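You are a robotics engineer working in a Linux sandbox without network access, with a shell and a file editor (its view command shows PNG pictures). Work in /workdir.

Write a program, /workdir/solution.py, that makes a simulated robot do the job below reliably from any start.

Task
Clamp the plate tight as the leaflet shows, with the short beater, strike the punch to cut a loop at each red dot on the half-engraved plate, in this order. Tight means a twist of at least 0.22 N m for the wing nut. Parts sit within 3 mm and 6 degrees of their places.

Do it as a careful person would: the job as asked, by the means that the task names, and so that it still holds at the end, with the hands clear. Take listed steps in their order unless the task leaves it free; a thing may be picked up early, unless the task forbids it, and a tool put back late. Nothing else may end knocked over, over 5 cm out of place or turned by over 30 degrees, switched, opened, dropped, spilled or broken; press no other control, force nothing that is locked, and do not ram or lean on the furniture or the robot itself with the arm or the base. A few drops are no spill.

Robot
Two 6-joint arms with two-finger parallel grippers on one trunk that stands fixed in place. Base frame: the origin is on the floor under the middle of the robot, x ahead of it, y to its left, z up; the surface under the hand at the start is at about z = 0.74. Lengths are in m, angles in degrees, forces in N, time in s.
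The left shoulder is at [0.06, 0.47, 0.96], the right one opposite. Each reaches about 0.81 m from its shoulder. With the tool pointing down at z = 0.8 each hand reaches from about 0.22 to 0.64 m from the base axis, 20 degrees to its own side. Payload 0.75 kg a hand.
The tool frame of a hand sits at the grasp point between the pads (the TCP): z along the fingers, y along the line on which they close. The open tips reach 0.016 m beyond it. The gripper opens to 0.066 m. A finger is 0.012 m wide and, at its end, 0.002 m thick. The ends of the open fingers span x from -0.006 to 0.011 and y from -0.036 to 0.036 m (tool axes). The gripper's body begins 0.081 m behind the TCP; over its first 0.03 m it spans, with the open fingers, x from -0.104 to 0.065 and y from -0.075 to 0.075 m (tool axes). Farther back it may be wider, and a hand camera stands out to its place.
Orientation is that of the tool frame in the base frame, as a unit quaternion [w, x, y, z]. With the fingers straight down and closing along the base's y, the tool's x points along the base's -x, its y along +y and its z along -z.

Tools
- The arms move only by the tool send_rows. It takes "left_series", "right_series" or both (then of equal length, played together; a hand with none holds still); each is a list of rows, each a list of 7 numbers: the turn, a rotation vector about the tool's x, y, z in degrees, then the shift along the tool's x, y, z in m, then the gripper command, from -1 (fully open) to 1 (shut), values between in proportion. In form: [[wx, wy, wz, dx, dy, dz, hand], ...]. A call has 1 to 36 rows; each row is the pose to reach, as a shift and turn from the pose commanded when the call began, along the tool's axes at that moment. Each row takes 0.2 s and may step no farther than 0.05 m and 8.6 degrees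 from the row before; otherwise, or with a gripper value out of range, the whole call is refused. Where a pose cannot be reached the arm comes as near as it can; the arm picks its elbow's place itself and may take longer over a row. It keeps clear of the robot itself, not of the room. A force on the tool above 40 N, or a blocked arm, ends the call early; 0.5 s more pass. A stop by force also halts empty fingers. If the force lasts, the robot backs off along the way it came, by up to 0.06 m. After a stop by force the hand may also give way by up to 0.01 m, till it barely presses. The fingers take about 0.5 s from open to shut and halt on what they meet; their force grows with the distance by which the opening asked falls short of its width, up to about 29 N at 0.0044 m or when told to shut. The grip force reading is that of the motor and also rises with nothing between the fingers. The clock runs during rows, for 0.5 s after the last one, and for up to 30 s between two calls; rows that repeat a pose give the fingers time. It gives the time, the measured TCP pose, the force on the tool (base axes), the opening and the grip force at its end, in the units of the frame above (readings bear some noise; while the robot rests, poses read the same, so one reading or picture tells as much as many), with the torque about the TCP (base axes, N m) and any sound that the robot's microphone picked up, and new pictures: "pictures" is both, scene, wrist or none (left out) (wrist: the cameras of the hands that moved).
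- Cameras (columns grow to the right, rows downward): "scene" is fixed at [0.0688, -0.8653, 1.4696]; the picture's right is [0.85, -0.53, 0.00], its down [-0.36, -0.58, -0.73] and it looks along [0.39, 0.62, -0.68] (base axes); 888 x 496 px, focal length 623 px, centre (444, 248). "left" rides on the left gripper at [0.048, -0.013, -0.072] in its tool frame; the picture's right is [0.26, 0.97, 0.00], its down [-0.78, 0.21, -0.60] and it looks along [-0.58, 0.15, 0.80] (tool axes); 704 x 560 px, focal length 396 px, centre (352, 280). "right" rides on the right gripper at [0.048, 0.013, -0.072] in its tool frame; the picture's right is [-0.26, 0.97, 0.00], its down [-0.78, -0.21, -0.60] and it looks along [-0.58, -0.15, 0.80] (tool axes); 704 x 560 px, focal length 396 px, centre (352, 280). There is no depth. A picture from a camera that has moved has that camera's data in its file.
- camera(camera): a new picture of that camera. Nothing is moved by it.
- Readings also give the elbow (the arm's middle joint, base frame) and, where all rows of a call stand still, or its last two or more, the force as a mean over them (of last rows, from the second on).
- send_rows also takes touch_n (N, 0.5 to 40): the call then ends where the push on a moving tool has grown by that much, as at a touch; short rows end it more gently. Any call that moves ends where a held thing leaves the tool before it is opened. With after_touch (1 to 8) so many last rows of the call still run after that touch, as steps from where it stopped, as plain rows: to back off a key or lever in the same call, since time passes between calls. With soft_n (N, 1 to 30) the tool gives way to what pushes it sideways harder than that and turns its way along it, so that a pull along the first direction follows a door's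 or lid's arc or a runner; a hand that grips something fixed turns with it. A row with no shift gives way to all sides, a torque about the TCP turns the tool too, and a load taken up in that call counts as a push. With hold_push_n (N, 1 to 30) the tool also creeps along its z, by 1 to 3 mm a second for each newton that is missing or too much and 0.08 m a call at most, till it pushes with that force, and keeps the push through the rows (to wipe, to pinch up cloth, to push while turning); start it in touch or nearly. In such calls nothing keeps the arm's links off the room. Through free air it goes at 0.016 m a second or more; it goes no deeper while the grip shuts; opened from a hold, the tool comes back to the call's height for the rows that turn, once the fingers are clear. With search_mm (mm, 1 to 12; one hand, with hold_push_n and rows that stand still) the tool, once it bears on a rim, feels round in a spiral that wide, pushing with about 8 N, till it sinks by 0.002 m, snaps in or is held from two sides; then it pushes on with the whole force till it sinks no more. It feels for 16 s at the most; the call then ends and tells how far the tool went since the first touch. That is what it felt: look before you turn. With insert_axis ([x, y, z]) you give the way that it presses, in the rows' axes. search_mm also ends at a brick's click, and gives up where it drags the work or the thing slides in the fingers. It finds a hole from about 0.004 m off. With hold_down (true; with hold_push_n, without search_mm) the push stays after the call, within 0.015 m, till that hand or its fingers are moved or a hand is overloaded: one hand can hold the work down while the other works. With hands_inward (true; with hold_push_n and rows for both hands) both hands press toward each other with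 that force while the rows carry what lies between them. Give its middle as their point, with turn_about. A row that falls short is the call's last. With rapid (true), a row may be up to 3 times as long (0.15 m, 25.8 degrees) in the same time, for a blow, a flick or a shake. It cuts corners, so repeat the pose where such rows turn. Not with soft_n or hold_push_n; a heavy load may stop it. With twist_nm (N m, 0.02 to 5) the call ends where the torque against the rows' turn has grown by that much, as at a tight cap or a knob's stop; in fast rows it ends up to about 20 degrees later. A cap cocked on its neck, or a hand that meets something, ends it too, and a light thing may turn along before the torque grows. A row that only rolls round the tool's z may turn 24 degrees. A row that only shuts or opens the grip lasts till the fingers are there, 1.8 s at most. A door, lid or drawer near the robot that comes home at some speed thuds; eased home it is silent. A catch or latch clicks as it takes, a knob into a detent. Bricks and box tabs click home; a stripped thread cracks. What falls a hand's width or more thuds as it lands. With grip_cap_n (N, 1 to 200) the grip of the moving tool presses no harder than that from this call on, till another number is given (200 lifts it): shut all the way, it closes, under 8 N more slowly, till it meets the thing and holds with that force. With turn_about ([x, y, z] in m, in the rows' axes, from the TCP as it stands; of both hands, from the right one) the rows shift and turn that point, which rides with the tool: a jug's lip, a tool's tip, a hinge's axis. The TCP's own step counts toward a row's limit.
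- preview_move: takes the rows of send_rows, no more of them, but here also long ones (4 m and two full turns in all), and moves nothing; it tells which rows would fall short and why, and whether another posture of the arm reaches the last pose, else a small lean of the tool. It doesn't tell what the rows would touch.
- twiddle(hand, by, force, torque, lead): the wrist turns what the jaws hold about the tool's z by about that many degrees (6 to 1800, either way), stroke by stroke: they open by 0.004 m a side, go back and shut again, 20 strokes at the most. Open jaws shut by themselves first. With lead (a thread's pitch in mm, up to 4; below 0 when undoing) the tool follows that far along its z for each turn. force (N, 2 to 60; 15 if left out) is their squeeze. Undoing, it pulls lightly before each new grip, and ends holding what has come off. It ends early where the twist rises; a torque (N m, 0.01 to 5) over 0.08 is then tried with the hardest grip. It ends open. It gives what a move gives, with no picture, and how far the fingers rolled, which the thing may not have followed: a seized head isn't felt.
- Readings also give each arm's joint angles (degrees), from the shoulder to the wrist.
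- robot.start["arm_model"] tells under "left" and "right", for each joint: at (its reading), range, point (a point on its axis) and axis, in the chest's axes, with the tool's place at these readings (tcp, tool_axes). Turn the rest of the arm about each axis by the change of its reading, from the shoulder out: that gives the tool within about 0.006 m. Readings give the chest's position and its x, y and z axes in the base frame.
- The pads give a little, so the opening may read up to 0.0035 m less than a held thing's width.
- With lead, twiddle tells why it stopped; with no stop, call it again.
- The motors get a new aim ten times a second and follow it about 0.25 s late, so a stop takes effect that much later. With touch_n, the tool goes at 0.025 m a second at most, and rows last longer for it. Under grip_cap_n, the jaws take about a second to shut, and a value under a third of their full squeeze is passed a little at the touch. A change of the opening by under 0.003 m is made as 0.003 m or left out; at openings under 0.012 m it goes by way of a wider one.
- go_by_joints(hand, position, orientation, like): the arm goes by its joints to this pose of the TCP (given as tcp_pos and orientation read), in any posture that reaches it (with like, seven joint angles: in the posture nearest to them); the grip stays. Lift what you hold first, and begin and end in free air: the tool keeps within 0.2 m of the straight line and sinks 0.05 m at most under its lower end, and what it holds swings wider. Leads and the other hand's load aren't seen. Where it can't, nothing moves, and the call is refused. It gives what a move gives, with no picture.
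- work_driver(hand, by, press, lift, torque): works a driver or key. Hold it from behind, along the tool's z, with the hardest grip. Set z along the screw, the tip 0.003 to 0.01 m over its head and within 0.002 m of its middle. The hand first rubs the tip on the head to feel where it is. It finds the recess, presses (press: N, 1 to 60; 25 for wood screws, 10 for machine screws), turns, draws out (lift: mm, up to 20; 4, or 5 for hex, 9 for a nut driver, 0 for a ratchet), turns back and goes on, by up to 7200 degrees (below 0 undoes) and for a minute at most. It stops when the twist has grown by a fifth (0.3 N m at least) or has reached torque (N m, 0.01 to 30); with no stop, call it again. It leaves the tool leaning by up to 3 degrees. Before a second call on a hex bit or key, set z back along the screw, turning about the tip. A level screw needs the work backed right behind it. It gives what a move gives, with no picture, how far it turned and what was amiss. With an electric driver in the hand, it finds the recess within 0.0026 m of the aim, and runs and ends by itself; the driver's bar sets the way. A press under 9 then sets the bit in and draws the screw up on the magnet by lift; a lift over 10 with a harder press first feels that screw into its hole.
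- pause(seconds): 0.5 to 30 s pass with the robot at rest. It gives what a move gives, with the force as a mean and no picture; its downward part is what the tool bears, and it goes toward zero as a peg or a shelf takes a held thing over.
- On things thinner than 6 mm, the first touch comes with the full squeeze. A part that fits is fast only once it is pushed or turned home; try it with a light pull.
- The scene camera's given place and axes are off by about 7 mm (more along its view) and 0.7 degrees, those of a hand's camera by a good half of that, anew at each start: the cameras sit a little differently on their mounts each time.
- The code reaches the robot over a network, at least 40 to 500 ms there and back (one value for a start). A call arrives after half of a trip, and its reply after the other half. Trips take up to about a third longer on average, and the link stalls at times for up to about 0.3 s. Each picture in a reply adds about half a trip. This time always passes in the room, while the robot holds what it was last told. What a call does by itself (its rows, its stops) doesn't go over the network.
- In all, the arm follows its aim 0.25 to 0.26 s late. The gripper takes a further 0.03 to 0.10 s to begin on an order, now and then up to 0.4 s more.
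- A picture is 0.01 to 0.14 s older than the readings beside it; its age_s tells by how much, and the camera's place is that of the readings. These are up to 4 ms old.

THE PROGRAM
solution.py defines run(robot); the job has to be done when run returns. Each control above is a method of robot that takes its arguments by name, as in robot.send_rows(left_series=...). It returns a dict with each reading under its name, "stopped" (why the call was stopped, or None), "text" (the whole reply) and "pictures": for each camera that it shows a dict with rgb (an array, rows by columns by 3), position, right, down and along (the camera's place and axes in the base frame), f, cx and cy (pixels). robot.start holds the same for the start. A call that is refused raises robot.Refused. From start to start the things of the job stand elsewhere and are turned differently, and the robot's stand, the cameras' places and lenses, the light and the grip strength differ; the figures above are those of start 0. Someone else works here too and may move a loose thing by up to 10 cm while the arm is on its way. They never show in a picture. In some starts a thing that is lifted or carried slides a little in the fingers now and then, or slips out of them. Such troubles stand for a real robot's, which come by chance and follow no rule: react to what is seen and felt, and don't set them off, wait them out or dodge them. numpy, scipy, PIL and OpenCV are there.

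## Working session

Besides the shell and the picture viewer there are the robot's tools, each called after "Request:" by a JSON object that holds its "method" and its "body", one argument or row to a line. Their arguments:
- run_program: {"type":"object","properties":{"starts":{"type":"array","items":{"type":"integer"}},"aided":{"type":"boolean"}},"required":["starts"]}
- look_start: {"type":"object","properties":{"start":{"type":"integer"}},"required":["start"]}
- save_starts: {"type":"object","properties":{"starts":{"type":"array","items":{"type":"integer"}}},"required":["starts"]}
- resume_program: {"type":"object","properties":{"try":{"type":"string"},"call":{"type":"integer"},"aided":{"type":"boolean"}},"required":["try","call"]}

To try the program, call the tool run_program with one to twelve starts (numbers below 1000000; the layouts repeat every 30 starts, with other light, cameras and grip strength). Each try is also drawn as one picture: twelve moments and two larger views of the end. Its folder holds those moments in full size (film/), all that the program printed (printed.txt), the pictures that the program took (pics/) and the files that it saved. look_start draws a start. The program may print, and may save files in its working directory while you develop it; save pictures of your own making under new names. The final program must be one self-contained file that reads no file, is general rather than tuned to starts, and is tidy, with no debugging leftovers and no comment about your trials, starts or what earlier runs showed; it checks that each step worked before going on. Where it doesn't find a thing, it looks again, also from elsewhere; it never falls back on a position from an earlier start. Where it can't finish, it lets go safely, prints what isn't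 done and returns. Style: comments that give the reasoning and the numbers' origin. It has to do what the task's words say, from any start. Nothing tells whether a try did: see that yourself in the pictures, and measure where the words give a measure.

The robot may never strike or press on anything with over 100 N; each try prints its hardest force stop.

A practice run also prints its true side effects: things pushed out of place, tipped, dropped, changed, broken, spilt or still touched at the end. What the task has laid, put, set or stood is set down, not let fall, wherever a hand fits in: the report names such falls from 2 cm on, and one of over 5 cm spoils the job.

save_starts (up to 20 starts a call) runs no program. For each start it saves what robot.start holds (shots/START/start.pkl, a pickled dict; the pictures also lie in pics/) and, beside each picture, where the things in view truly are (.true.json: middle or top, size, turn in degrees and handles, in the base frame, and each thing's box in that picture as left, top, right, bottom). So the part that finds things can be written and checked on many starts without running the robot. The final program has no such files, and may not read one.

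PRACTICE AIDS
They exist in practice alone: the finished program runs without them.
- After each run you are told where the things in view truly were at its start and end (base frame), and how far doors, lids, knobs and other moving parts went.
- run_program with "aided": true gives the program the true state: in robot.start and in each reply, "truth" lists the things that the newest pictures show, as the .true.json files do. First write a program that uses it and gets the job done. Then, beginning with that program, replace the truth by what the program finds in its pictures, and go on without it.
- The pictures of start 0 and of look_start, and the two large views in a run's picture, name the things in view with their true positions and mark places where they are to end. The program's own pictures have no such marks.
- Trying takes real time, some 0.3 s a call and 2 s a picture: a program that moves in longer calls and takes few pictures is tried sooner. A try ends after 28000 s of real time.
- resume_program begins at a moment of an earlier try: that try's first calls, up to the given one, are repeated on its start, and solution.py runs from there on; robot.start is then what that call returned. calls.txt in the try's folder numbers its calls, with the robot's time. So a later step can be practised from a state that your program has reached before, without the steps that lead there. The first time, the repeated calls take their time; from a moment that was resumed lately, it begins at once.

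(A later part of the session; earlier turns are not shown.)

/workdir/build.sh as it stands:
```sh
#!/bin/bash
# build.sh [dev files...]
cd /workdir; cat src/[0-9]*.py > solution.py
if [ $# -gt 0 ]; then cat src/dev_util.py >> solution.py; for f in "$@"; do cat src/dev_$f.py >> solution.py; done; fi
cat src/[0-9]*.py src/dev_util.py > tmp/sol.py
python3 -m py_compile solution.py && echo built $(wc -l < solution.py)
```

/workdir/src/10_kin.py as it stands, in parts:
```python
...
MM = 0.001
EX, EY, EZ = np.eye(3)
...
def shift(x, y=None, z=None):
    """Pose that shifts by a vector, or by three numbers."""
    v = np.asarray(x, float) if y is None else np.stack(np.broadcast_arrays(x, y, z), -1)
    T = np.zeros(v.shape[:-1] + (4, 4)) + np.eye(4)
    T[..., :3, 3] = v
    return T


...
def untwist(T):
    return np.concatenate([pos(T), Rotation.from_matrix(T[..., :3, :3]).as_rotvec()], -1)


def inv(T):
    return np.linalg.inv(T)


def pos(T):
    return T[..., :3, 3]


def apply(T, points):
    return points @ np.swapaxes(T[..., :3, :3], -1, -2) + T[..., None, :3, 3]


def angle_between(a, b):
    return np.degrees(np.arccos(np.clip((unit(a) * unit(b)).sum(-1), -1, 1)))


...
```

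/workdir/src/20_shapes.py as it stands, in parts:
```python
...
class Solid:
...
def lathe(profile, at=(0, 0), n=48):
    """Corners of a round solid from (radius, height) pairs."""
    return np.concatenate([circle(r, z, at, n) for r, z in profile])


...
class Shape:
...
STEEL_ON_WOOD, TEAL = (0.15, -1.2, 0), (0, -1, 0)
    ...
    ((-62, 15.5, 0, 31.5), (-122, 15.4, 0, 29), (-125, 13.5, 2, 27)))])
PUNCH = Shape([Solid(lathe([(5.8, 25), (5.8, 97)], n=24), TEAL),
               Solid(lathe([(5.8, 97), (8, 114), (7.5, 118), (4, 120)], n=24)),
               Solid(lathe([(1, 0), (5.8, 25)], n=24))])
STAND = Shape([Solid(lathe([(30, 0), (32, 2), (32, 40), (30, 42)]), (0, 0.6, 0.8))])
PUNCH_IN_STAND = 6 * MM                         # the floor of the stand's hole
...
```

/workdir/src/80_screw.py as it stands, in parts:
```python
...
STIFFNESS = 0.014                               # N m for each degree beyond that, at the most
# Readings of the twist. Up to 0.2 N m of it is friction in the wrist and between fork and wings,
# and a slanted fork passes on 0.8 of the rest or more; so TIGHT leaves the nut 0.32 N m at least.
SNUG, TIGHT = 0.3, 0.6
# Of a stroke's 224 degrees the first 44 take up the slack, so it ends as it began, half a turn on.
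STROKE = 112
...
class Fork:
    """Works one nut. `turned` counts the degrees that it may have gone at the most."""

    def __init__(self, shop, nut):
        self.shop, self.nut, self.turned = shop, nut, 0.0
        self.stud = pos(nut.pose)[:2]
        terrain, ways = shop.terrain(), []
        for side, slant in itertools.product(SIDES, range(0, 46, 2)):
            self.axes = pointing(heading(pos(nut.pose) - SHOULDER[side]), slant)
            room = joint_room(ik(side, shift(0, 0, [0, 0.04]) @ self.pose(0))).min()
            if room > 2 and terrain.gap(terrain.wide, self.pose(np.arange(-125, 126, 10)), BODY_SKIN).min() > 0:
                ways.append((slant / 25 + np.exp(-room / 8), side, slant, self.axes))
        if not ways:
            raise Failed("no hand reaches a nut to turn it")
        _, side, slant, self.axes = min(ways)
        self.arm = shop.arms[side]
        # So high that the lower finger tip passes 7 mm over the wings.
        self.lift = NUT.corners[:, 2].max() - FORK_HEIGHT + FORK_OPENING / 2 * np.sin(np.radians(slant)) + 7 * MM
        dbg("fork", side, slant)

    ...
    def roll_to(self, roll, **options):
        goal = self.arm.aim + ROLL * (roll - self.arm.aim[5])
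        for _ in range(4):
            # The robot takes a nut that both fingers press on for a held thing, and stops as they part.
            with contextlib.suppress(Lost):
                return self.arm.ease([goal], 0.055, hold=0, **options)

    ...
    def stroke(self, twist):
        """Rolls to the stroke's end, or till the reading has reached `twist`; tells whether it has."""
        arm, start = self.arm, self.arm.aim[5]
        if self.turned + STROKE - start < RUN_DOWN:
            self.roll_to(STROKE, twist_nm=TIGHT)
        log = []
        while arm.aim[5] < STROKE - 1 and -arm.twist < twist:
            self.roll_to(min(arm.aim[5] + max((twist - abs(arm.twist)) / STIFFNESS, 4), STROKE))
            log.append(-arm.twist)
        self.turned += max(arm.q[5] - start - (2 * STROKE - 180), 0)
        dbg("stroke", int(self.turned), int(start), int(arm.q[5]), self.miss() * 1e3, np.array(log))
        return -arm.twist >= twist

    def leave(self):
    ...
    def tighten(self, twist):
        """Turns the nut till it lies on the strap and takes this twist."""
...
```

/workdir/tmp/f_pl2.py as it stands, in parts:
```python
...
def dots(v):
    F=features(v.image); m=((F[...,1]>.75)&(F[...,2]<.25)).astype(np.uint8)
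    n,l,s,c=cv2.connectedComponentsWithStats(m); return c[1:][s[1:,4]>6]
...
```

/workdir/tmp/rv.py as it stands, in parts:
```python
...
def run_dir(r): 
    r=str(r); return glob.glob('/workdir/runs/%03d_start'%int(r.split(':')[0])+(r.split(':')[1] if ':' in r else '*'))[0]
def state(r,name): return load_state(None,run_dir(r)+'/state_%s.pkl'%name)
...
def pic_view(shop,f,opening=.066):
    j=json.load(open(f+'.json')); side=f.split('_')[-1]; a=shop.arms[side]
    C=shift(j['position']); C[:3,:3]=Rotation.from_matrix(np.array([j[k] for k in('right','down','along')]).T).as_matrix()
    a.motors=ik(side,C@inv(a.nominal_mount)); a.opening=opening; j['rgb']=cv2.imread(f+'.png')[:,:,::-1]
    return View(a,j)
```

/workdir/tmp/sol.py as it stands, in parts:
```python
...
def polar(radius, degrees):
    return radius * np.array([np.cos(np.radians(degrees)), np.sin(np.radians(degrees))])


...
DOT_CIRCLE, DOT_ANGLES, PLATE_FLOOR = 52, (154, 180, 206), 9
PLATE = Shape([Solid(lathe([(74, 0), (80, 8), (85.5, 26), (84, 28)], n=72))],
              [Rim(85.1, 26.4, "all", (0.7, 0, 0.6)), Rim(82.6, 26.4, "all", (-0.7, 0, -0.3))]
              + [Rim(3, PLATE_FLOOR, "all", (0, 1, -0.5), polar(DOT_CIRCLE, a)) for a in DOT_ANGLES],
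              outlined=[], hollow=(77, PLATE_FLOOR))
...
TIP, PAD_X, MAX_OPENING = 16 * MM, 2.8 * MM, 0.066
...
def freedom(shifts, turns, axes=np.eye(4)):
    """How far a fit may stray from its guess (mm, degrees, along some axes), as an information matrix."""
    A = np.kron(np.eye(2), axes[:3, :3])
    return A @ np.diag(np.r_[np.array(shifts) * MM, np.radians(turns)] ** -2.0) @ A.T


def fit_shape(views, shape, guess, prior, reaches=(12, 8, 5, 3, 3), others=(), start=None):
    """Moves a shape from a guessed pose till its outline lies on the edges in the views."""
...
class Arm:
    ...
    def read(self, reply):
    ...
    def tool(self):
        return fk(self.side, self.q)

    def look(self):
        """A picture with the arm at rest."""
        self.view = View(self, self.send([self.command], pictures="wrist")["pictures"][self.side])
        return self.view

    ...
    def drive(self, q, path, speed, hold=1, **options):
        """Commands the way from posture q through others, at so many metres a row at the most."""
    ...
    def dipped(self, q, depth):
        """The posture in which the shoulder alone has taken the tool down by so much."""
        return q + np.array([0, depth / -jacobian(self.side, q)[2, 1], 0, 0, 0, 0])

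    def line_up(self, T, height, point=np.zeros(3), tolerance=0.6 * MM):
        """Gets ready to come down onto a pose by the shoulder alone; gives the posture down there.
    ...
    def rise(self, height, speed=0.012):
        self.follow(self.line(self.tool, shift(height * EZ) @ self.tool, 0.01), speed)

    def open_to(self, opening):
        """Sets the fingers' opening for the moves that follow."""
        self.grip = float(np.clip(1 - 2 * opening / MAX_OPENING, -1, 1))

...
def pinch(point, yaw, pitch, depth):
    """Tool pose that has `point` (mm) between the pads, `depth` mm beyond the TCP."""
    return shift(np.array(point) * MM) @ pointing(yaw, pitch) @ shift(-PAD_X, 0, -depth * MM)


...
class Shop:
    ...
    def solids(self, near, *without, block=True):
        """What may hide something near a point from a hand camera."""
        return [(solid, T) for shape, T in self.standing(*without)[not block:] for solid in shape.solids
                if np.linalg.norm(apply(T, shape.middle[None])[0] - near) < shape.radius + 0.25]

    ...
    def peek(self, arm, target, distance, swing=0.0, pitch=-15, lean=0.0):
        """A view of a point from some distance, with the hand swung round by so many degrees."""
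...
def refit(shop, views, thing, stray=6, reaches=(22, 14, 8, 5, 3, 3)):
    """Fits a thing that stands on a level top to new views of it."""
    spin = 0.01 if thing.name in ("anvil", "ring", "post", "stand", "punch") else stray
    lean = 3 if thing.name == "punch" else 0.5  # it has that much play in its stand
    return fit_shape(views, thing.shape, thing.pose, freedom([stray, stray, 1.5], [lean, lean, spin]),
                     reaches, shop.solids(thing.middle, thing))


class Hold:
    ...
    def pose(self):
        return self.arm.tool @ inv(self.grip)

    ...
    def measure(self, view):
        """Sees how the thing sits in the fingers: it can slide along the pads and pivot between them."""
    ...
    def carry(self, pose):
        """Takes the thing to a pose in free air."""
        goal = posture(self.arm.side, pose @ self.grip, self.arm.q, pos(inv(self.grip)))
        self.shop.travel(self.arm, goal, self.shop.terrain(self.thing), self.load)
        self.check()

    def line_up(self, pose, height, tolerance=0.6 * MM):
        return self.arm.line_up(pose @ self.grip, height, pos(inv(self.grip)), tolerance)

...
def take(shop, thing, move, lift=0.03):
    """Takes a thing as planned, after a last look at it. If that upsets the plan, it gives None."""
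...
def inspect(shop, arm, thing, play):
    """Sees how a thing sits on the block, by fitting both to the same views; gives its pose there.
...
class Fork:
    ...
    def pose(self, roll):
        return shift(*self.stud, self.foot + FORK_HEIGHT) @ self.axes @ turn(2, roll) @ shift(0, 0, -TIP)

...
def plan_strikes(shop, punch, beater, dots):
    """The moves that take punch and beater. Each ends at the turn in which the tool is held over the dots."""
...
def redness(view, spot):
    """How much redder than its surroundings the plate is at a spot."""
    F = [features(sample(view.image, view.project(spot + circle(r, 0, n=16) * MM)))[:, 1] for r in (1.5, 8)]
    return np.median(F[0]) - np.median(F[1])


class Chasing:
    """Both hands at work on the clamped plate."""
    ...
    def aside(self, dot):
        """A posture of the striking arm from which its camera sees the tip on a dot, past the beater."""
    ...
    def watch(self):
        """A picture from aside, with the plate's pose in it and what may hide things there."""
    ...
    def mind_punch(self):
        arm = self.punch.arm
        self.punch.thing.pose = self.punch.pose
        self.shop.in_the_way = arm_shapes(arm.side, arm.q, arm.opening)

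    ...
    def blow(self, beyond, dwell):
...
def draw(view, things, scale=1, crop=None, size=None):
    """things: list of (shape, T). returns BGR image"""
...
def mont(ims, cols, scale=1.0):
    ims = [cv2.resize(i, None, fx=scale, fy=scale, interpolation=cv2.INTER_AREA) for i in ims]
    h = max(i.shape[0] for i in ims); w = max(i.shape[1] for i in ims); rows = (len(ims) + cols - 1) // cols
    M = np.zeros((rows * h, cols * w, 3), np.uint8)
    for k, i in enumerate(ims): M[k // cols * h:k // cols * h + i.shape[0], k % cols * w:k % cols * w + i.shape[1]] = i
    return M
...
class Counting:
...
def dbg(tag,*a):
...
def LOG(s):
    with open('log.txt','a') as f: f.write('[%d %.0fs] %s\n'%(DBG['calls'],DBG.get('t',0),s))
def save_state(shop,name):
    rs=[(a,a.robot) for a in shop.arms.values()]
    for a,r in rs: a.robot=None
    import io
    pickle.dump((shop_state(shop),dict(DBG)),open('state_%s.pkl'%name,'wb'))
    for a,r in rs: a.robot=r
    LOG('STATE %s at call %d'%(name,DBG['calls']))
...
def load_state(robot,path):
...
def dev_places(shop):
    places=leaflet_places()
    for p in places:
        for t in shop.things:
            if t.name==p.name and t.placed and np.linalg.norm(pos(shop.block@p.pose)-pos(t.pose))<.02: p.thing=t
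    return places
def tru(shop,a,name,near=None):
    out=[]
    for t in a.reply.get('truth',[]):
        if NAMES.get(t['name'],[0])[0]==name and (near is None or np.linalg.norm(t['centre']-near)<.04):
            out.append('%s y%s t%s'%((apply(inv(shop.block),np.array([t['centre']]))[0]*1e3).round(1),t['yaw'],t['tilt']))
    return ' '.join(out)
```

```bash
cd /workdir; cat src/dev_util.py src/dev_a.py src/dev_b.py src/dev_h.py; cat tmp/rv.py; cat tmp/z1.py; cat log.sh; cat tmp/m.py
```

```text
import pickle
np.set_printoptions(linewidth=200, suppress=True, precision=2)
def draw(view, things, scale=1, crop=None, size=None):
    """things: list of (shape, T). returns BGR image"""
    im = np.clip(view.image, 0, 255).astype(np.uint8)[:, :, ::-1].copy()
    o = np.zeros(2)
    if crop is not None:
        c = view.project(np.asarray(crop[0], float)[None])[0]; w = int(crop[1] * view.f / np.linalg.norm(crop[0] - pos(view.camera)))
        o = np.clip(np.round(c - w), -5000, 5000); M = np.float32([[1, 0, -o[0]], [0, 1, -o[1]]]); im = cv2.warpAffine(im, M, (2 * w, 2 * w))
        scale = (size or 400) / (2 * w)
    im = cv2.resize(im, None, fx=scale, fy=scale, interpolation=cv2.INTER_CUBIC if scale > 1 else cv2.INTER_AREA)
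    for shape, T in things:
        P, n, c = outline(view, shape, T, 4.0)
        if not len(P): continue
        W = apply(T, P); hid = view.hidden(W)
        for uv, h in zip(view.project(W), hid):
            x = ((uv - o + .5) * scale - .5) * 16
            if abs(x).max() < 1e6: cv2.circle(im, (int(x[0]), int(x[1])), 14, (0, 0, 255) if h else (0, 255, 0), -1, cv2.LINE_AA, 4)
    return im
def mont(ims, cols, scale=1.0):
    ims = [cv2.resize(i, None, fx=scale, fy=scale, interpolation=cv2.INTER_AREA) for i in ims]
    h = max(i.shape[0] for i in ims); w = max(i.shape[1] for i in ims); rows = (len(ims) + cols - 1) // cols
    M = np.zeros((rows * h, cols * w, 3), np.uint8)
    for k, i in enumerate(ims): M[k // cols * h:k // cols * h + i.shape[0], k % cols * w:k % cols * w + i.shape[1]] = i
    return M
class FakeArm:
    pass
def pack(v):
    return dict(side=v.arm.side, motors=v.motors, opening=v.opening, rgb=v.rgb, f=v.f, c=v.centre, offsets=v.arm.offsets.copy(), mount=v.arm.mount.copy())
def unpack(d, cal=None):
    a = FakeArm(); a.side, a.motors, a.opening = d['side'], d['motors'], d['opening']
    a.offsets, a.mount = (d['offsets'], d['mount']) if cal is None else cal[d['side']]
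    return View(a, dict(rgb=d['rgb'], f=d['f'], cx=d['c'][0] + .5, cy=d['c'][1] + .5))
_vinit = View.__init__
def _init(self, arm, picture):
    _vinit(self, arm, picture); self.rgb = picture['rgb']
View.__init__ = _init
NAMES={'round anvil':('anvil',ANVIL),'leather ring':('ring',RING),'half-engraved plate':('plate',PLATE),'heel post':('post',POST),'clamp strap':('strap',STRAP),'wing nut':('nut',NUT),'short beater':('beater',BEATER),'teal punch':('punch',PUNCH),'punch stand':('stand',STAND),'leaflet':('leaflet',LEAFLET)}
def truth_pose(t):
    n,sh=NAMES[t['name']]
    return n,sh,shift(t['centre'])@turn(2,t['yaw']+(90 if n in('plate','leaflet') else 0))@turn(0,t['tilt'] if n!='punch' else 0)@shift(-sh.middle)
DBG={'n':0,'calls':0}
class Counting:
    def __init__(s,r): s.r=r
    def __getattr__(s,n):
        a=getattr(s.r,n)
        if n in('send_rows','go_by_joints','camera','pause','twiddle','preview_move'):
            def f(**k):
                DBG['calls']+=1; r=a(**k); DBG['t']=r.get('time_s',0) if isinstance(r,dict) else 0
                for l in r.get('text','').split('\n'):
                    if 'sound' in l.lower() or 'hear' in l.lower(): LOG('SOUND '+l)
                return r
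            return f
        return a
def dbg(tag,*a):
    out=[tag]; view=None; th=None; things=[]
    for x in a:
        if isinstance(x,View): view=x
        elif isinstance(x,Thing): th=x; out.append(x.name)
        elif isinstance(x,tuple) and isinstance(x[-1],Fit): out.append('m%.2f/%d'%(x[1].match,x[1].count)); things.append((x[0],x[1].pose))
        elif isinstance(x,Fit):
            out.append('m%.2f/%d'%(x.match,x.count)); things.append((BLOCK if things or th is None else th.shape,x.pose))
            if len(things)==1 and th is not None and tag=='take': out.append(str(((pos(x.pose)-pos(th.pose))*1e3).round(1)))
        elif isinstance(x,float): out.append('%.4g'%x)
        else: out.append(str(x))
    if view is not None:
        DBG['n']+=1; out.append('#%d'%DBG['n']); cv2.imwrite('d%03d.jpg'%DBG['n'],draw(view,things),[1,88])
    LOG(' '.join(out))
def LOG(s):
    with open('log.txt','a') as f: f.write('[%d %.0fs] %s\n'%(DBG['calls'],DBG.get('t',0),s))
def save_state(shop,name):
    rs=[(a,a.robot) for a in shop.arms.values()]
    for a,r in rs: a.robot=None
    import io
    pickle.dump((shop_state(shop),dict(DBG)),open('state_%s.pkl'%name,'wb'))
    for a,r in rs: a.robot=r
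    LOG('STATE %s at call %d'%(name,DBG['calls']))
def shop_state(shop):
    arms={s:{k:v for k,v in a.__dict__.items() if k not in('view','reply','robot','hold')} for s,a in shop.arms.items()}
    for s,a in shop.arms.items(): arms[s]['held']=a.hold and (shop.things.index(a.hold.thing),a.hold.grip)
    c=shop.calibration
    return dict(arms=arms,views={s:pack(a.view) for s,a in shop.arms.items()},cal={k:v for k,v in c.__dict__.items() if k!='arms'},things=[(t.name,t.pose,t.placed) for t in shop.things])
SHAPES={n:s for n,s in NAMES.values()}
def load_state(robot,path):
    st,d=pickle.load(open(path,'rb')); DBG.update(d); shop=Shop.__new__(Shop); shop.arms={}
    for s,v in st['arms'].items():
        a=Arm.__new__(Arm); a.__dict__.update(v); a.robot=robot; a.hold=None; a.view=unpack(st['views'][s]); a.view.arm=a; shop.arms[s]=a
    shop.calibration=Calibration(shop.arms); shop.calibration.__dict__.update(st['cal']); shop.rng=np.random.default_rng(0); shop.things=[]; shop.in_the_way=[]
    for n,T,p in st['things']:
        t=Thing(n,SHAPES[n],T); t.placed=p; shop.things.append(t)
    for a in shop.arms.values():
        if getattr(a,'held',None): t=shop.things[a.held[0]]; a.hold=Hold(shop,a,t,KINDS[t.name],a.held[1])
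    return shop
def dev_places(shop):
    places=leaflet_places()
    for p in places:
        for t in shop.things:
            if t.name==p.name and t.placed and np.linalg.norm(pos(shop.block@p.pose)-pos(t.pose))<.02: p.thing=t
    return places
def tru(shop,a,name,near=None):
    out=[]
    for t in a.reply.get('truth',[]):
        if NAMES.get(t['name'],[0])[0]==name and (near is None or np.linalg.norm(t['centre']-near)<.04):
            out.append('%s y%s t%s'%((apply(inv(shop.block),np.array([t['centre']]))[0]*1e3).round(1),t['yaw'],t['tilt']))
    return ' '.join(out)
def run(robot):
    robot=Counting(robot); shop=Shop(robot); shop.survey(); save_state(shop,'cal')
    places=leaflet_places(); fetch_early(shop,places)
    for k,p in enumerate(places):
        fit_part(shop,p); save_state(shop,'p%d'%k)
def run(robot):
    robot=Counting(robot); shop=load_state(robot,'/workdir/runs/031_start1/state_p9.pkl')
    places=dev_places(shop)
    for k,p in enumerate(places):
        if p.thing is None: fit_part(shop,p); save_state(shop,'p%d'%k)
def run(robot):
    robot=Counting(robot); shop=load_state(robot,'/workdir/runs/035_start1/state_snug.pkl')
    places=dev_places(shop); g=lambda n:[t for t in shop.things if t.name==n][0]
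    forks=[Fork(shop,p.thing) for p in places[9:]]
    for f in forks: f.turned=2185
    for f in forks[::-1]+forks[2:]: f.tighten(TIGHT)
    plate,punch,beater=g('plate'),g('punch'),g('beater'); L,R=shop.arms.values()
    local=np.array([[*polar(DOT_CIRCLE,a),PLATE_FLOOR] for a in DOT_ANGLES])*MM
    L.open_to(MAX_OPENING); shop.peek(L,apply(plate.pose,local)[1],.2); dbg('plate',pos(inspect(shop,L,plate,2))*1e3,tru(shop,L,'plate'),[round(float(redness(L.view,d)),2) for d in apply(plate.pose,local)])
    for v in shop.peek(L,punch.middle,.16,0,25): dbg('pp',v,(PUNCH,refit(shop,[v],punch)),(STAND,refit(shop,[v],g('stand'))))
    c=Chasing(shop,plate); dots=apply(plate.pose,local); c.holding,c.striking=plan_strikes(shop,punch,beater,dots)
    save_state(shop,'tight')
    c.punch=take(shop,punch,c.holding,.05)
    c.punch.carry(shift(dots[0]+.03*EZ)@c.holding.end); L.busy=True; c.mind_punch()
    for v in shop.peek(R,dots[0]+.04*EZ,.17,0,35): dbg('tipview',v,(PUNCH,Fit(c.punch.pose,0,0,None)))
    c.beater=take(shop,beater,c.striking); R.busy=True
    c.post=c.aside(dots[0]); c.watch()
    c.stand_punch(local[0])
    save_state(shop,'onpunch'); pickle.dump((c.bias,c.post,c.holding.__dict__|{'kind':None},c.striking.__dict__|{'kind':None}),open('c.pkl','wb'))
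    for beyond,dwell in ((5,2),(15,2),(30,1),(40,1)):
        try: c.blow(beyond*MM,dwell)
        except Stopped as e: dbg('STOP',e)
        dbg('blow',beyond,dwell,R.reply['text'][:0],R.opening,L.opening)
        L.rise(.02); c.mind_punch(); v,P,o=c.watch(); dbg('red',[round(float(redness(v,d)),2) for d in apply(P,local)])
        c.stand_punch(local[0])
from sol import *
import glob,json,sys,os
def run_dir(r): 
    r=str(r); return glob.glob('/workdir/runs/%03d_start'%int(r.split(':')[0])+(r.split(':')[1] if ':' in r else '*'))[0]
def state(r,name): return load_state(None,run_dir(r)+'/state_%s.pkl'%name)
def pics(r): return sorted(f[:-5] for f in glob.glob(run_dir(r)+'/pics/*.json') if 'scene' not in f and 'true' not in f)
def pic_view(shop,f,opening=.066):
    j=json.load(open(f+'.json')); side=f.split('_')[-1]; a=shop.arms[side]
    C=shift(j['position']); C[:3,:3]=Rotation.from_matrix(np.array([j[k] for k in('right','down','along')]).T).as_matrix()
    a.motors=ik(side,C@inv(a.nominal_mount)); a.opening=opening; j['rgb']=cv2.imread(f+'.png')[:,:,::-1]
    return View(a,j)
from rv import *
shop=state(37,'tight'); D=run_dir(37)+'/pics/'
g=lambda n:[t for t in shop.things if t.name==n][0]
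v=pic_view(shop,D+'939_left',.0106)
grip=pinch((0,0,66),0,74,6)
T=v.tool@inv(grip)
# rectify onto the plane through the punch's axis facing the camera
def strip(v,T,z0=-5,z1=130,w=14,s=8):
    a=T[:3,2]; side=unit(np.cross(a,pos(v.camera)-pos(T)))
    z,y=np.mgrid[z1:z0:-1/s,-w:w:1/s]*MM
    im=sample(v.image,v.project(pos(T)+z[...,None]*a+y[...,None]*side)).clip(0,255).astype(np.uint8)[...,::-1].copy()
    for k in range(0,z1,10): cv2.putText(im,str(k),(0,int((z1-k)*s)),0,.4,(0,255,255)); cv2.line(im,(0,int((z1-k)*s)),(12,int((z1-k)*s)),(0,255,255))
    for y in(-5,0,5): cv2.line(im,(int((w+y)*s),0),(int((w+y)*s),20),(0,255,255))
    return im
f=fit_shape([v],PUNCH,T,freedom([2,2,2],[2,2,.01]),(24,16,10,6,4,3,3)); print(f.match,untwist(inv(T)@f.pose)*([1e3]*3+[57.3]*3))
ims=[strip(v,f.pose,s=6)]
Tl=f.pose
for n in ('912_left','914_left'):
    u=pic_view(shop,D+n); ff=refit(shop,[u],g('punch')); print(ff.match,pos(ff.pose),ff.pose[:3,2]); ims.append(strip(u,ff.pose,s=6))
u=pic_view(shop,D+'938_right',.05); ims.append(strip(u,Tl,s=6))
for l,r in (('949_left','947_right'),('973_left','971_right')):
    w=pic_view(shop,D+l,.0106); u=pic_view(shop,D+r,.05); W=w.tool@inv(v.tool)@Tl; ims+= [strip(w,W,s=6),strip(u,shift(0,0,-.008)@W,s=6)]
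cv2.imwrite('a.png',np.hstack(ims))
#!/bin/bash
# log.sh [runprefix] : condensed log
d=$(ls -d /workdir/runs/${1}* | tail -1); cat $d/log.txt | sed 's/np.float64//g; s/  */ /g; s/\[ /[/g' | cut -c1-${W:-160}
import sys,cv2,glob,numpy as np
# m.py run cols scale names...
r=glob.glob('/workdir/runs/%03d_*'%int(sys.argv[1].split(':')[0])+(sys.argv[1].split(':')[1] if ':' in sys.argv[1] else ''))[0]; cols=int(sys.argv[2]); sc=float(sys.argv[3])
ims=[cv2.imread(r+'/d%03d.jpg'%int(n) if n.isdigit() else r+'/'+n) for n in sys.argv[4:]]
ims=[cv2.resize(i,None,fx=sc,fy=sc,interpolation=cv2.INTER_AREA) for i in ims]
h=max(i.shape[0] for i in ims); w=max(i.shape[1] for i in ims); M=np.zeros(((len(ims)+cols-1)//cols*h,cols*w,3),np.uint8)
for k,i in enumerate(ims): M[k//cols*h:k//cols*h+i.shape[0],k%cols*w:k%cols*w+i.shape[1]]=i
cv2.imwrite('/workdir/tmp/a.png',M)
```

```bash
cd /workdir/tmp; python3 z1.py; ls ../runs/037_start1 | head -80; W=220 ../log.sh 037 | tail -50
```

```text
0.33540372670807456 [-0.91 -1.37  0.87 -0.52 -0.92  0.  ]
0.5897435897435898 [0.65 0.4  0.75] [-0.04 -0.05  1.  ]
0.5217391304347826 [0.65 0.4  0.75] [-0.02 -0.05  1.  ]
calls.txt
d086.jpg
d087.jpg
d088.jpg
d089.jpg
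d090.jpg
d091.jpg
d092.jpg
d093.jpg
d094.jpg
d095.jpg
d096.jpg
d097.jpg
d098.jpg
d099.jpg
d100.jpg
d101.jpg
d102.jpg
d103.jpg
d104.jpg
d105.jpg
d106.jpg
d107.jpg
d108.jpg
d109.jpg
d110.jpg
d111.jpg
d112.jpg
d113.jpg
d114.jpg
d115.jpg
d116.jpg
film
film.png
log.txt
pics
printed.txt
solution.py
state_tight.pkl
[800 1618s] see nut m0.84/82 [-54.15 93.19 52.61] 75.85 #88
[802 1625s] line_up 0 0.8817
[806 1631s] stroke 2223 -124 -42 [1.97 -0.79 -2.36] [0.04 0.58 0.74]
[811 1639s] see nut m0.95/65 [-54.16 93.38 52.7 ] 48.39 #89
[814 1651s] see nut m0.81/77 [108.35 1.23 53.19] -50.61 #90
[818 1660s] line_up 2 0.6838
[825 1671s] stroke 2288 -86 60 [-11.7 2.06 -14.45] [0.1 0.15 0.11 0.54 0.66]
[829 1679s] see nut m0.91/86 [108.33 1.21 53.02] -84.8 #91
[831 1683s] see nut m0.99/85 [-53.57 -93.53 53.37] 132.9 #92
[833 1690s] line_up 0 0.5703
[836 1694s] stroke 2256 -86 -8 [2.26 1.55 6.99] [0.03 0.93]
[840 1702s] see nut m0.77/95 [-53.06 -93.37 52.64] -63.97 #93
[844 1714s] inspect plate m0.91/311 m0.98/170 [0.17 0.09 0.23 0.23 0.24 0.3 ] #94
[844 1714s] plate [-0.95 -0.21 13.48] [-4.4 -3.2 25.7] y-92.0 t0 [1.01, 1.11, 1.06]
[846 1720s] pp m0.62/117 m0.97/126 #95
[846 1720s] STATE tight at call 846
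[848 1727s] take punch m0.54/115 [-3. 0.1 0.7] #96
[851 1735s] line_up 1 0.4995
[852 1737s] at [-0.59 0.17 0.49] [0.88 -0.88 2.43]
[853 1739s] width 0.0106
[857 1752s] take beater m0.82/195 [-1.4 -0.6 0.6] #97
[866 1769s] line_up 7 2.651
[867 1771s] at [1. -1.29 -0.51] [2.18 2.75 3.4 ]
[868 1772s] width 0.0502
[869 1774s] aside 0.6392 [41.11 43.09 37.71 8.01 91.07 -40.22]
[871 1781s] watch m0.25/61 m0.90/105 [-0.72 0.43 0.35] [-2.8 -2.76 -2.09 -0.78 1.35 0.38] #98
[872 1782s] punch m0.25/165 [-0. 1.51 -1.69 0.23 -0.55 -0.42] #99
[878 1792s] line_up 5 0.4097
[880 1796s] watch m0.26/61 m0.63/75 [-0.31 0.63 0.3 ] [-2.8 -2.76 -2.09 -0.78 1.35 0.38] #100
[880 1796s] tip m0.39/23 [2.55 0.05 0. ] 0.3501 [1.43 -0.28 -0.07] [-4.3 7.3 3.8] [0. 0. 0.] #101
[882 1799s] punch m0.35/182 [-0. 1.51 -1.69 0.23 -0.55 -0.42] #102
[883 1800s] line_up 0 0.3878
[885 1804s] watch m0.25/59 m0.60/73 [-0.19 0.38 0.16] [-2.8 -2.76 -2.09 -0.78 1.35 0.38] #103
[885 1804s] tip m0.41/22 [0.73 2.27 0. ] 0.6361 [-0.37 -1.54 0.04] [0.4 -0.2 3.8] [0. 0. 0.] #104
[887 1807s] punch m0.28/169 [-0. 1.51 -1.69 0.23 -0.55 -0.42] #105
[889 1810s] line_up 1 0.4372
[891 1813s] watch m0.25/60 m0.62/77 [-0.41 0.31 0.27] [-2.8 -2.76 -2.09 -0.78 1.35 0.38] #106
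[891 1813s] tip m0.33/21 [1.9 3.23 0. ] 0.6199 [1.03 0.94 0.08] [-0.7 1.6 3.3] [0. 0. 0.] #107
[893 1816s] punch m0.30/168 [-0. 1.51 -1.69 0.23 -0.55 -0.42] #108
[896 1820s] line_up 2 0.01473
[898 1824s] watch m0.32/60 m0.58/76 [-0.22 0.4 0.24] [-2.8 -2.76 -2.09 -0.78 1.35 0.38] #109
[898 1824s] tip m0.59/22 [1.82 4.19 0. ] 0.6691 [0.75 0.38 -0.26] [-1.1 2.1 4.6] [0. 0. 0.] #110
[900 1826s] punch m0.28/169 [-0. 1.51 -1.69 0.23 -0.55 -0.42] #111
[902 1829s] line_up 1 0.3953
[904 1832s] watch m0.30/60 m0.59/73 [-0.25 0.7 0.21] [-2.8 -2.76 -2.09 -0.78 1.35 0.38] #112
[904 1832s] tip m0.35/23 [0.51 -1.66 0. ] 0.2913 [0.39 -1.98 0.13] [-4.3 8.8 5.6] [-1.07 -3.81 -0.26] #113
[906 1835s] punch m0.34/175 [-0. 1.51 -1.69 0.23 -0.55 -0.42] #114
[911 1842s] line_up 4 0.6498
[913 1846s] watch m0.31/61 m0.56/73 [-0.35 0.43 0.17] [-2.8 -2.76 -2.09 -0.78 1.35 0.38] #115
[913 1846s] tip m0.36/22 [0.65 -0.33 0. ] 0.5927 [1.17 -0.63 0.17] [-2. 1.5 6.2] [-1.07 -3.81 -0.26] #116
```

View /workdir/tmp/a.png

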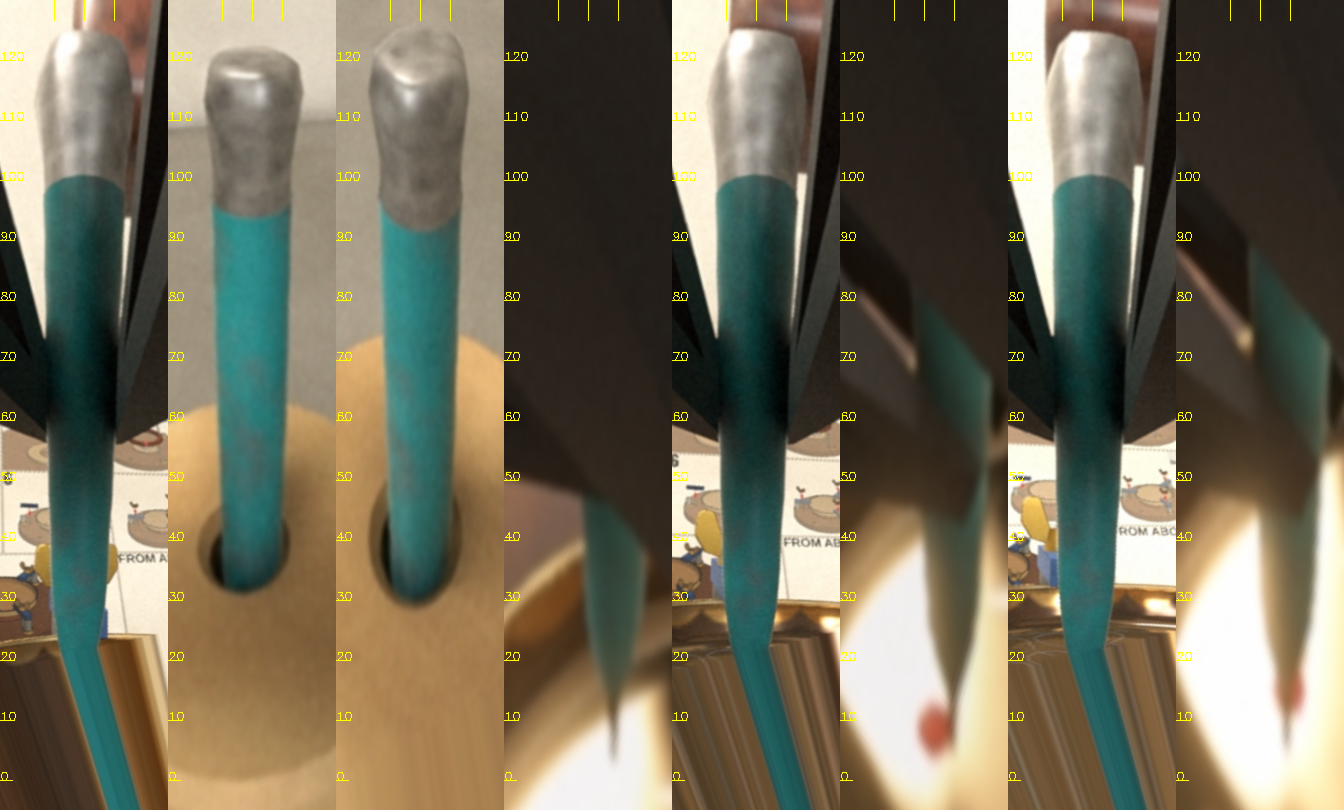

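```bash
cd /workdir; python3 - <<'E'
import re
s=open('src/20_shapes.py').read()
a=s.index('PUNCH = Shape('); b=s.index('STAND = Shape(')
s=s[:a]+'''PUNCH = Shape([Solid(lathe([(1, 9), (3.4, 21), (4.6, 30), (5.3, 46), (5.8, 66), (6.5, 97)], n=24), TEAL),
               Solid(lathe([(6.5, 97), (8, 112), (7.7, 117), (6.3, 119.3), (3, 120)], n=24)),
               Solid(lathe([(0.3, 0), (1, 9)], n=24))], blur=1.6)
'''+s[b:]
open('src/20_shapes.py','w').write(s)
E
./build.sh h; cd tmp; cat > z2.py <<'E'
from rv import *
shop=state(37,'tight'); D=run_dir(37)+'/pics/'
g=lambda n:[t for t in shop.things if t.name==n][0]
ims=[]
for n in ('939_left','949_left','973_left'):
    v=pic_view(shop,D+n,.0106); T=v.tool@inv(pinch((0,0,66),0,74,6))
    f=fit_shape([v],PUNCH,T,freedom([2,2,2],[2,2,.01]),(24,16,10,6,4,3,3)); print(f.match,f.count,untwist(inv(T)@f.pose)*([1e3]*3+[57.3]*3), np.sqrt(np.diag(inv(f.information)))*([1e3]*3+[57.3]*3))
    ims.append(draw(v,[(PUNCH,f.pose)]))
for n in ('912_left','914_left'):
    u=pic_view(shop,D+n); ff=refit(shop,[u],g('punch')); print(ff.match,pos(ff.pose),ff.pose[:3,2]); ims.append(draw(u,[(PUNCH,ff.pose)]))
ims.append(cv2.imread(run_dir(37)+'/d115.jpg'))
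cv2.imwrite('a.png',mont(ims,3,.8))
E
python3 z2.py
```

```text
built 2323
0.9137931034482759 116 [ 1.88  0.21  1.66  0.35 -1.8   0.01] [0.88 0.16 0.38 0.13 0.62 0.01]
0.9310344827586207 116 [ 1.83  0.26  1.59  0.41 -1.85 -0.03] [0.85 0.16 0.37 0.12 0.58 0.01]
0.8859649122807017 114 [ 1.72  0.49  1.64  0.57 -1.64  0.  ] [0.86 0.18 0.37 0.14 0.58 0.01]
0.8842975206611571 [0.65 0.4  0.75] [-0.03 -0.05  1.  ]
0.8 [0.65 0.39 0.75] [-0.   -0.04  1.  ]
```

View /workdir/tmp/a.png

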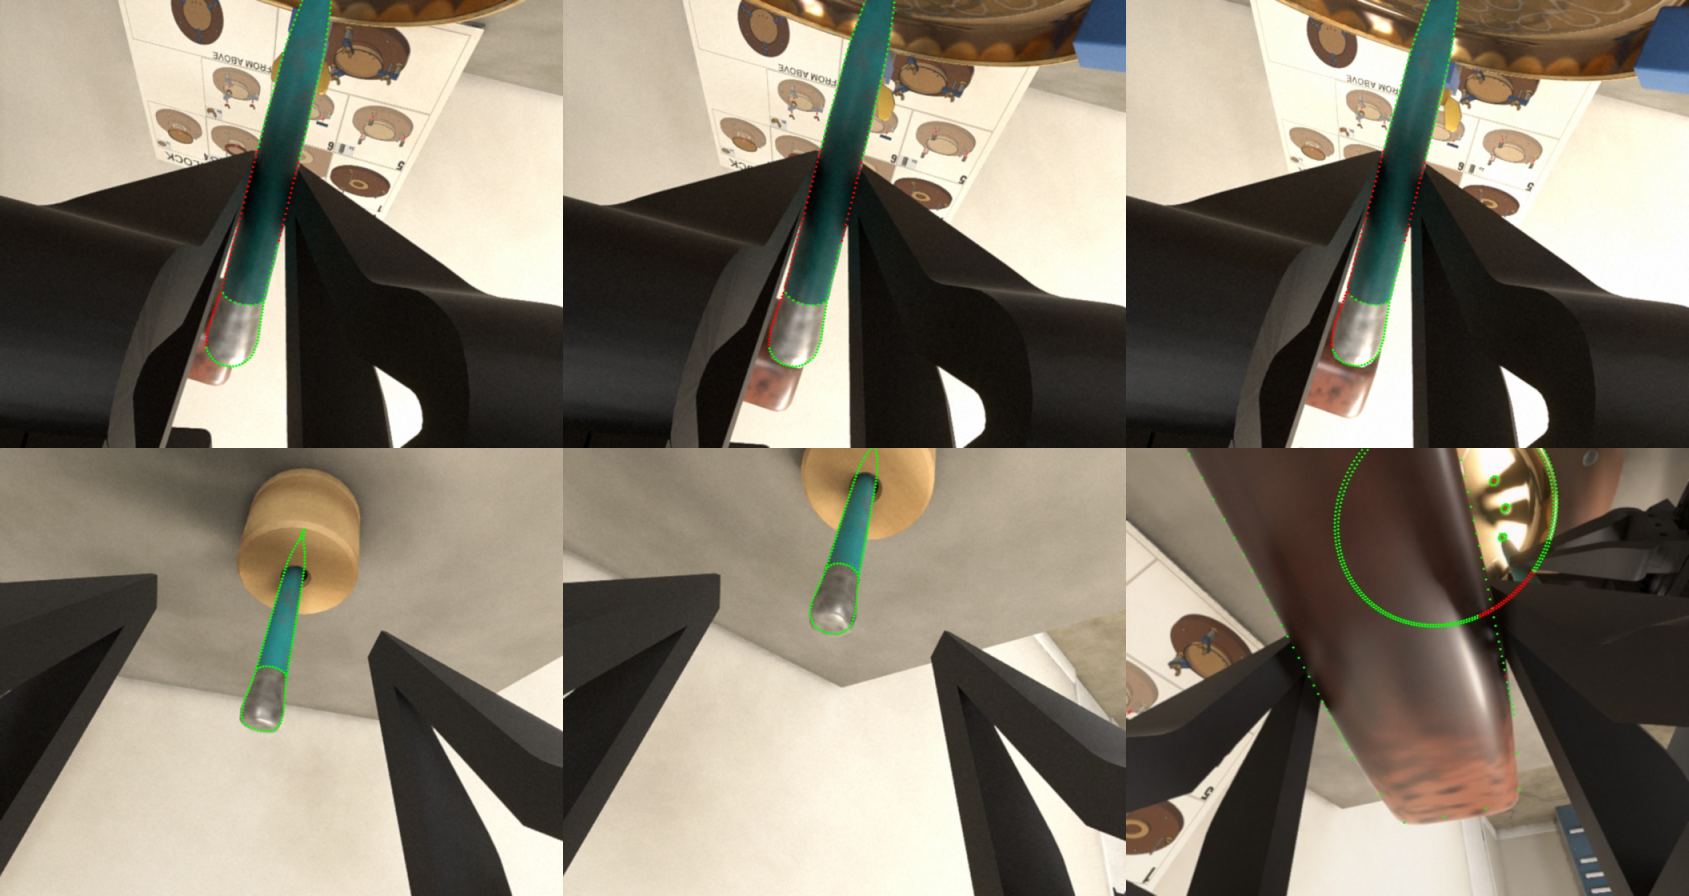

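```bash
cd /workdir; python3 - <<'E'
s=open('src/80_screw.py').read()
s=s.replace('''        log = []
        while arm.aim[5] < STROKE - 1 and -arm.twist < twist:
            self.roll_to(min(arm.aim[5] + max((twist - abs(arm.twist)) / STIFFNESS, 4), STROKE))
            log.append(-arm.twist)
''','''        log = []
        while arm.aim[5] < STROKE - 1 and -arm.twist < twist:
            # A nut that already bears a twist gives that at once when the slack is taken up.
            step = (twist - max(abs(arm.twist), self.borne)) / STIFFNESS
            self.roll_to(min(arm.aim[5] + max(step, 6), STROKE))
            self.borne = max(self.borne, -arm.twist)
            log.append(-arm.twist)
''')
s=s.replace('''        self.shop, self.nut, self.turned = shop, nut, 0.0
''','''        self.shop, self.nut, self.turned, self.borne = shop, nut, 0.0, 0.0
''').replace('''`turned` counts the degrees that it may have gone at the most."""''','''`turned` counts the degrees that it may have gone at the most; `borne` is the
    highest twist read on it so far."""''').replace("SNUG, TIGHT = 0.3, 0.6","SNUG, TIGHT = 0.3, 0.55").replace("nut 0.32 N m at least","nut 0.28 N m at least")
open('src/80_screw.py','w').write(s)
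E
cat > src/dev_h.py <<'E'
def run(robot):
    robot=Counting(robot); shop=load_state(robot,'/workdir/runs/035_start1/state_snug.pkl')
    places=dev_places(shop); g=lambda n:[t for t in shop.things if t.name==n][0]
    forks=[Fork(shop,p.thing) for p in places[9:]]
    for f in forks: f.turned=2185; f.borne=.3
    for f in forks[::-1]: f.tighten(TIGHT)
    plate,punch,beater=g('plate'),g('punch'),g('beater'); L,R=shop.arms.values()
    local=np.array([[*polar(DOT_CIRCLE,a),PLATE_FLOOR] for a in DOT_ANGLES])*MM
    L.open_to(MAX_OPENING); shop.peek(L,apply(plate.pose,local)[1],.2); dbg('plate',pos(inspect(shop,L,plate,2))*1e3,tru(shop,L,'plate'),[round(float(redness(L.view,d)),2) for d in apply(plate.pose,local)])
    c=Chasing(shop,plate); dots=apply(plate.pose,local); c.holding,c.striking=plan_strikes(shop,punch,beater,dots)
    save_state(shop,'tight')
    c.punch=take(shop,punch,c.holding,.05)
    c.punch.carry(shift(dots[0]+.03*EZ)@c.holding.end); L.busy=True; c.mind_punch()
    def stand(k):
        hold=c.punch
        view=L.look(); dbg("punch", view, (PUNCH, hold.measure(view)), untwist(c.holding.grip @ inv(hold.grip)) * ([1e3] * 3 + [57.3] * 3))
        goal=shift(dots[k])@c.holding.end
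        L.drive(L.q,[L.dipped(hold.line_up(goal,8*MM),4*MM)],.003); c.mind_punch()
        dbg('stood',(pos(hold.pose)-pos(goal))*1e3,angle_between(hold.pose[:3,2],EZ),L.force)
    stand(0)
    for sw,p in ((0,10),(50,20),(-50,20)):
      for v in shop.peek(R,dots[0]+.02*EZ,.24,sw,p):
        others=[(s,T) for sh,T in shop.in_the_way for s in sh.solids]+shop.solids(plate.middle,plate,punch)
        fp=fit_shape([v],PLATE,plate.pose,freedom([2,2,1],[.4]*3),(10,7,5,3,3),others)
        f=fit_shape([v],PUNCH,c.punch.pose,freedom([4,4,1],[1.5,1.5,.01]),(14,9,6,4,3,3),others)
        dbg('tipview',v,(PUNCH,f),(PLATE,fp),(pos(f.pose)-apply(fp.pose,local)[0])*1e3,tru(shop,R,'punch'),pos(inv(shop.block)@c.punch.pose@shift(.06*EZ))*1e3)
    c.beater=take(shop,beater,c.striking); R.busy=True
    c.post=c.aside(dots[0]); c.watch()
    save_state(shop,'onpunch')
    def check(k):
        L.rise(.025); c.mind_punch(); v,P,o=c.watch(); dbg('red',[round(float(redness(v,d)),2) for d in apply(P,local)],tru(shop,R,'beater'),tru(shop,R,'punch'))
        c.punch.carry(shift(dots[k]+.04*EZ)@c.holding.end@shift(-.07,0,0)); v=L.look()
        f=fit_shape([v],PLATE,plate.pose,freedom([2,2,1],[.4]*3),(10,7,5,3,3),[(s,c.punch.pose) for s in PUNCH.solids])
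        dbg('left',v,(PLATE,f),[round(float(redness(v,d)),2) for d in apply(f.pose,local)])
        return redness(v,apply(f.pose,local)[k])<.5
    k=0
    for beyond,dwell in ((3,2),(10,2),(20,1),(30,1),(40,1),(40,1)):
        try: c.blow(beyond*MM,dwell)
        except Stopped as e: dbg('STOP',e)
        dbg('blow',beyond,dwell,R.opening,L.opening,(pos(c.punch.pose)-dots[k])*1e3); LOG(R.reply['text'])
        if check(k): k=min(k+1,2)
        c.punch.carry(shift(dots[k]+.015*EZ)@c.holding.end); stand(k)
E
./build.sh h
```

```text
built 2344
```

Request:
{"method": "resume_program", "body": {
  "try": "runs/035_start1",
  "call": 786,
  "aided": true
}}

```text
start 1: the program crashed; ended at 1799 s after 93 calls; force stops 0; side effects: chase punch is still touched; picture: runs/038_start1/film.png
truly, at the start (base frame, m): round anvil middle [0.417, 0.453, 0.749], turned -31.0 degrees; leather ring middle [0.619, 0.245, 0.749], turned -95.0 degrees; half-engraved plate middle [0.355, 0.283, 0.754], turned -86.0 degrees; heel post middle [0.444, -0.333, 0.76], turned -159.0 degrees; clamp strap middle [0.611, -0.185, 0.746], turned 166.0 degrees; heel post middle [0.489, -0.391, 0.76], turned -163.0 degrees; clamp strap middle [0.596, -0.394, 0.746], turned 93.0 degrees; heel post middle [0.45, -0.209, 0.76], turned 127.0 degrees; clamp strap middle [0.377, -0.21, 0.746], turned 131.0 degrees; wing nut middle [0.305, -0.162, 0.747], turned 159.0 degrees; wing nut middle [0.539, -0.281, 0.747], turned -21.0 degrees; wing nut middle [0.303, -0.249, 0.747], turned -102.0 degrees; short beater middle [0.439, -0.469, 0.762], turned 7.0 degrees
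truly, at the end (base frame, m): half-engraved plate middle [0.454, -0.011, 0.796], turned -92.0 degrees; heel post middle [0.59, -0.01, 0.79], turned -93.0 degrees; clamp strap middle [0.401, -0.104, 0.816], turned -121.0 degrees; heel post middle [0.388, 0.107, 0.79], turned -93.0 degrees; clamp strap middle [0.4, 0.084, 0.816], turned 121.0 degrees; heel post middle [0.387, -0.127, 0.79], turned 23.0 degrees; clamp strap middle [0.563, -0.01, 0.816], turned 1.0 degrees; wing nut middle [0.401, -0.103, 0.835], turned 132.0 degrees; wing nut middle [0.563, -0.01, 0.835], turned 116.0 degrees; wing nut middle [0.401, 0.083, 0.835], turned 59.0 degrees; short beater middle [0.465, -0.118, 0.978], turned 82.0 degrees; teal punch middle [0.41, 0.015, 0.876], turned -138.0 degrees; leaflet middle [0.81, -0.075, 0.873], turned -88.0 degrees
Traceback (most recent call last):
  File "solution.py", line 2343, in run
    if check(k): k=min(k+1,2)
       ~~~~~^^^
  File "solution.py", line 2334, in check
    c.punch.carry(shift(dots[k]+.04*EZ)@c.holding.end@shift(-.07,0,0)); v=L.look()
    ~~~~~~~~~~~~~^^^^^^^^^^^^^^^^^^^^^^^^^^^^^^^^^^^^^^^^^^^^^^^^^^^^^
  File "solution.py", line 1655, in carry
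    self.shop.travel(self.arm, goal, self.shop.terrain(self.thing), self.load)
    ~~~~~~~~~~~~~~~~^^^^^^^^^^^^^^^^^^^^^^^^^^^^^^^^^^^^^^^^^^^^^^^^^^^^^^^^^^
  File "solution.py", line 1473, in travel
    raise Failed("there is no clear way for the arm")
<run_path>.Failed: there is no clear way for the arm
```

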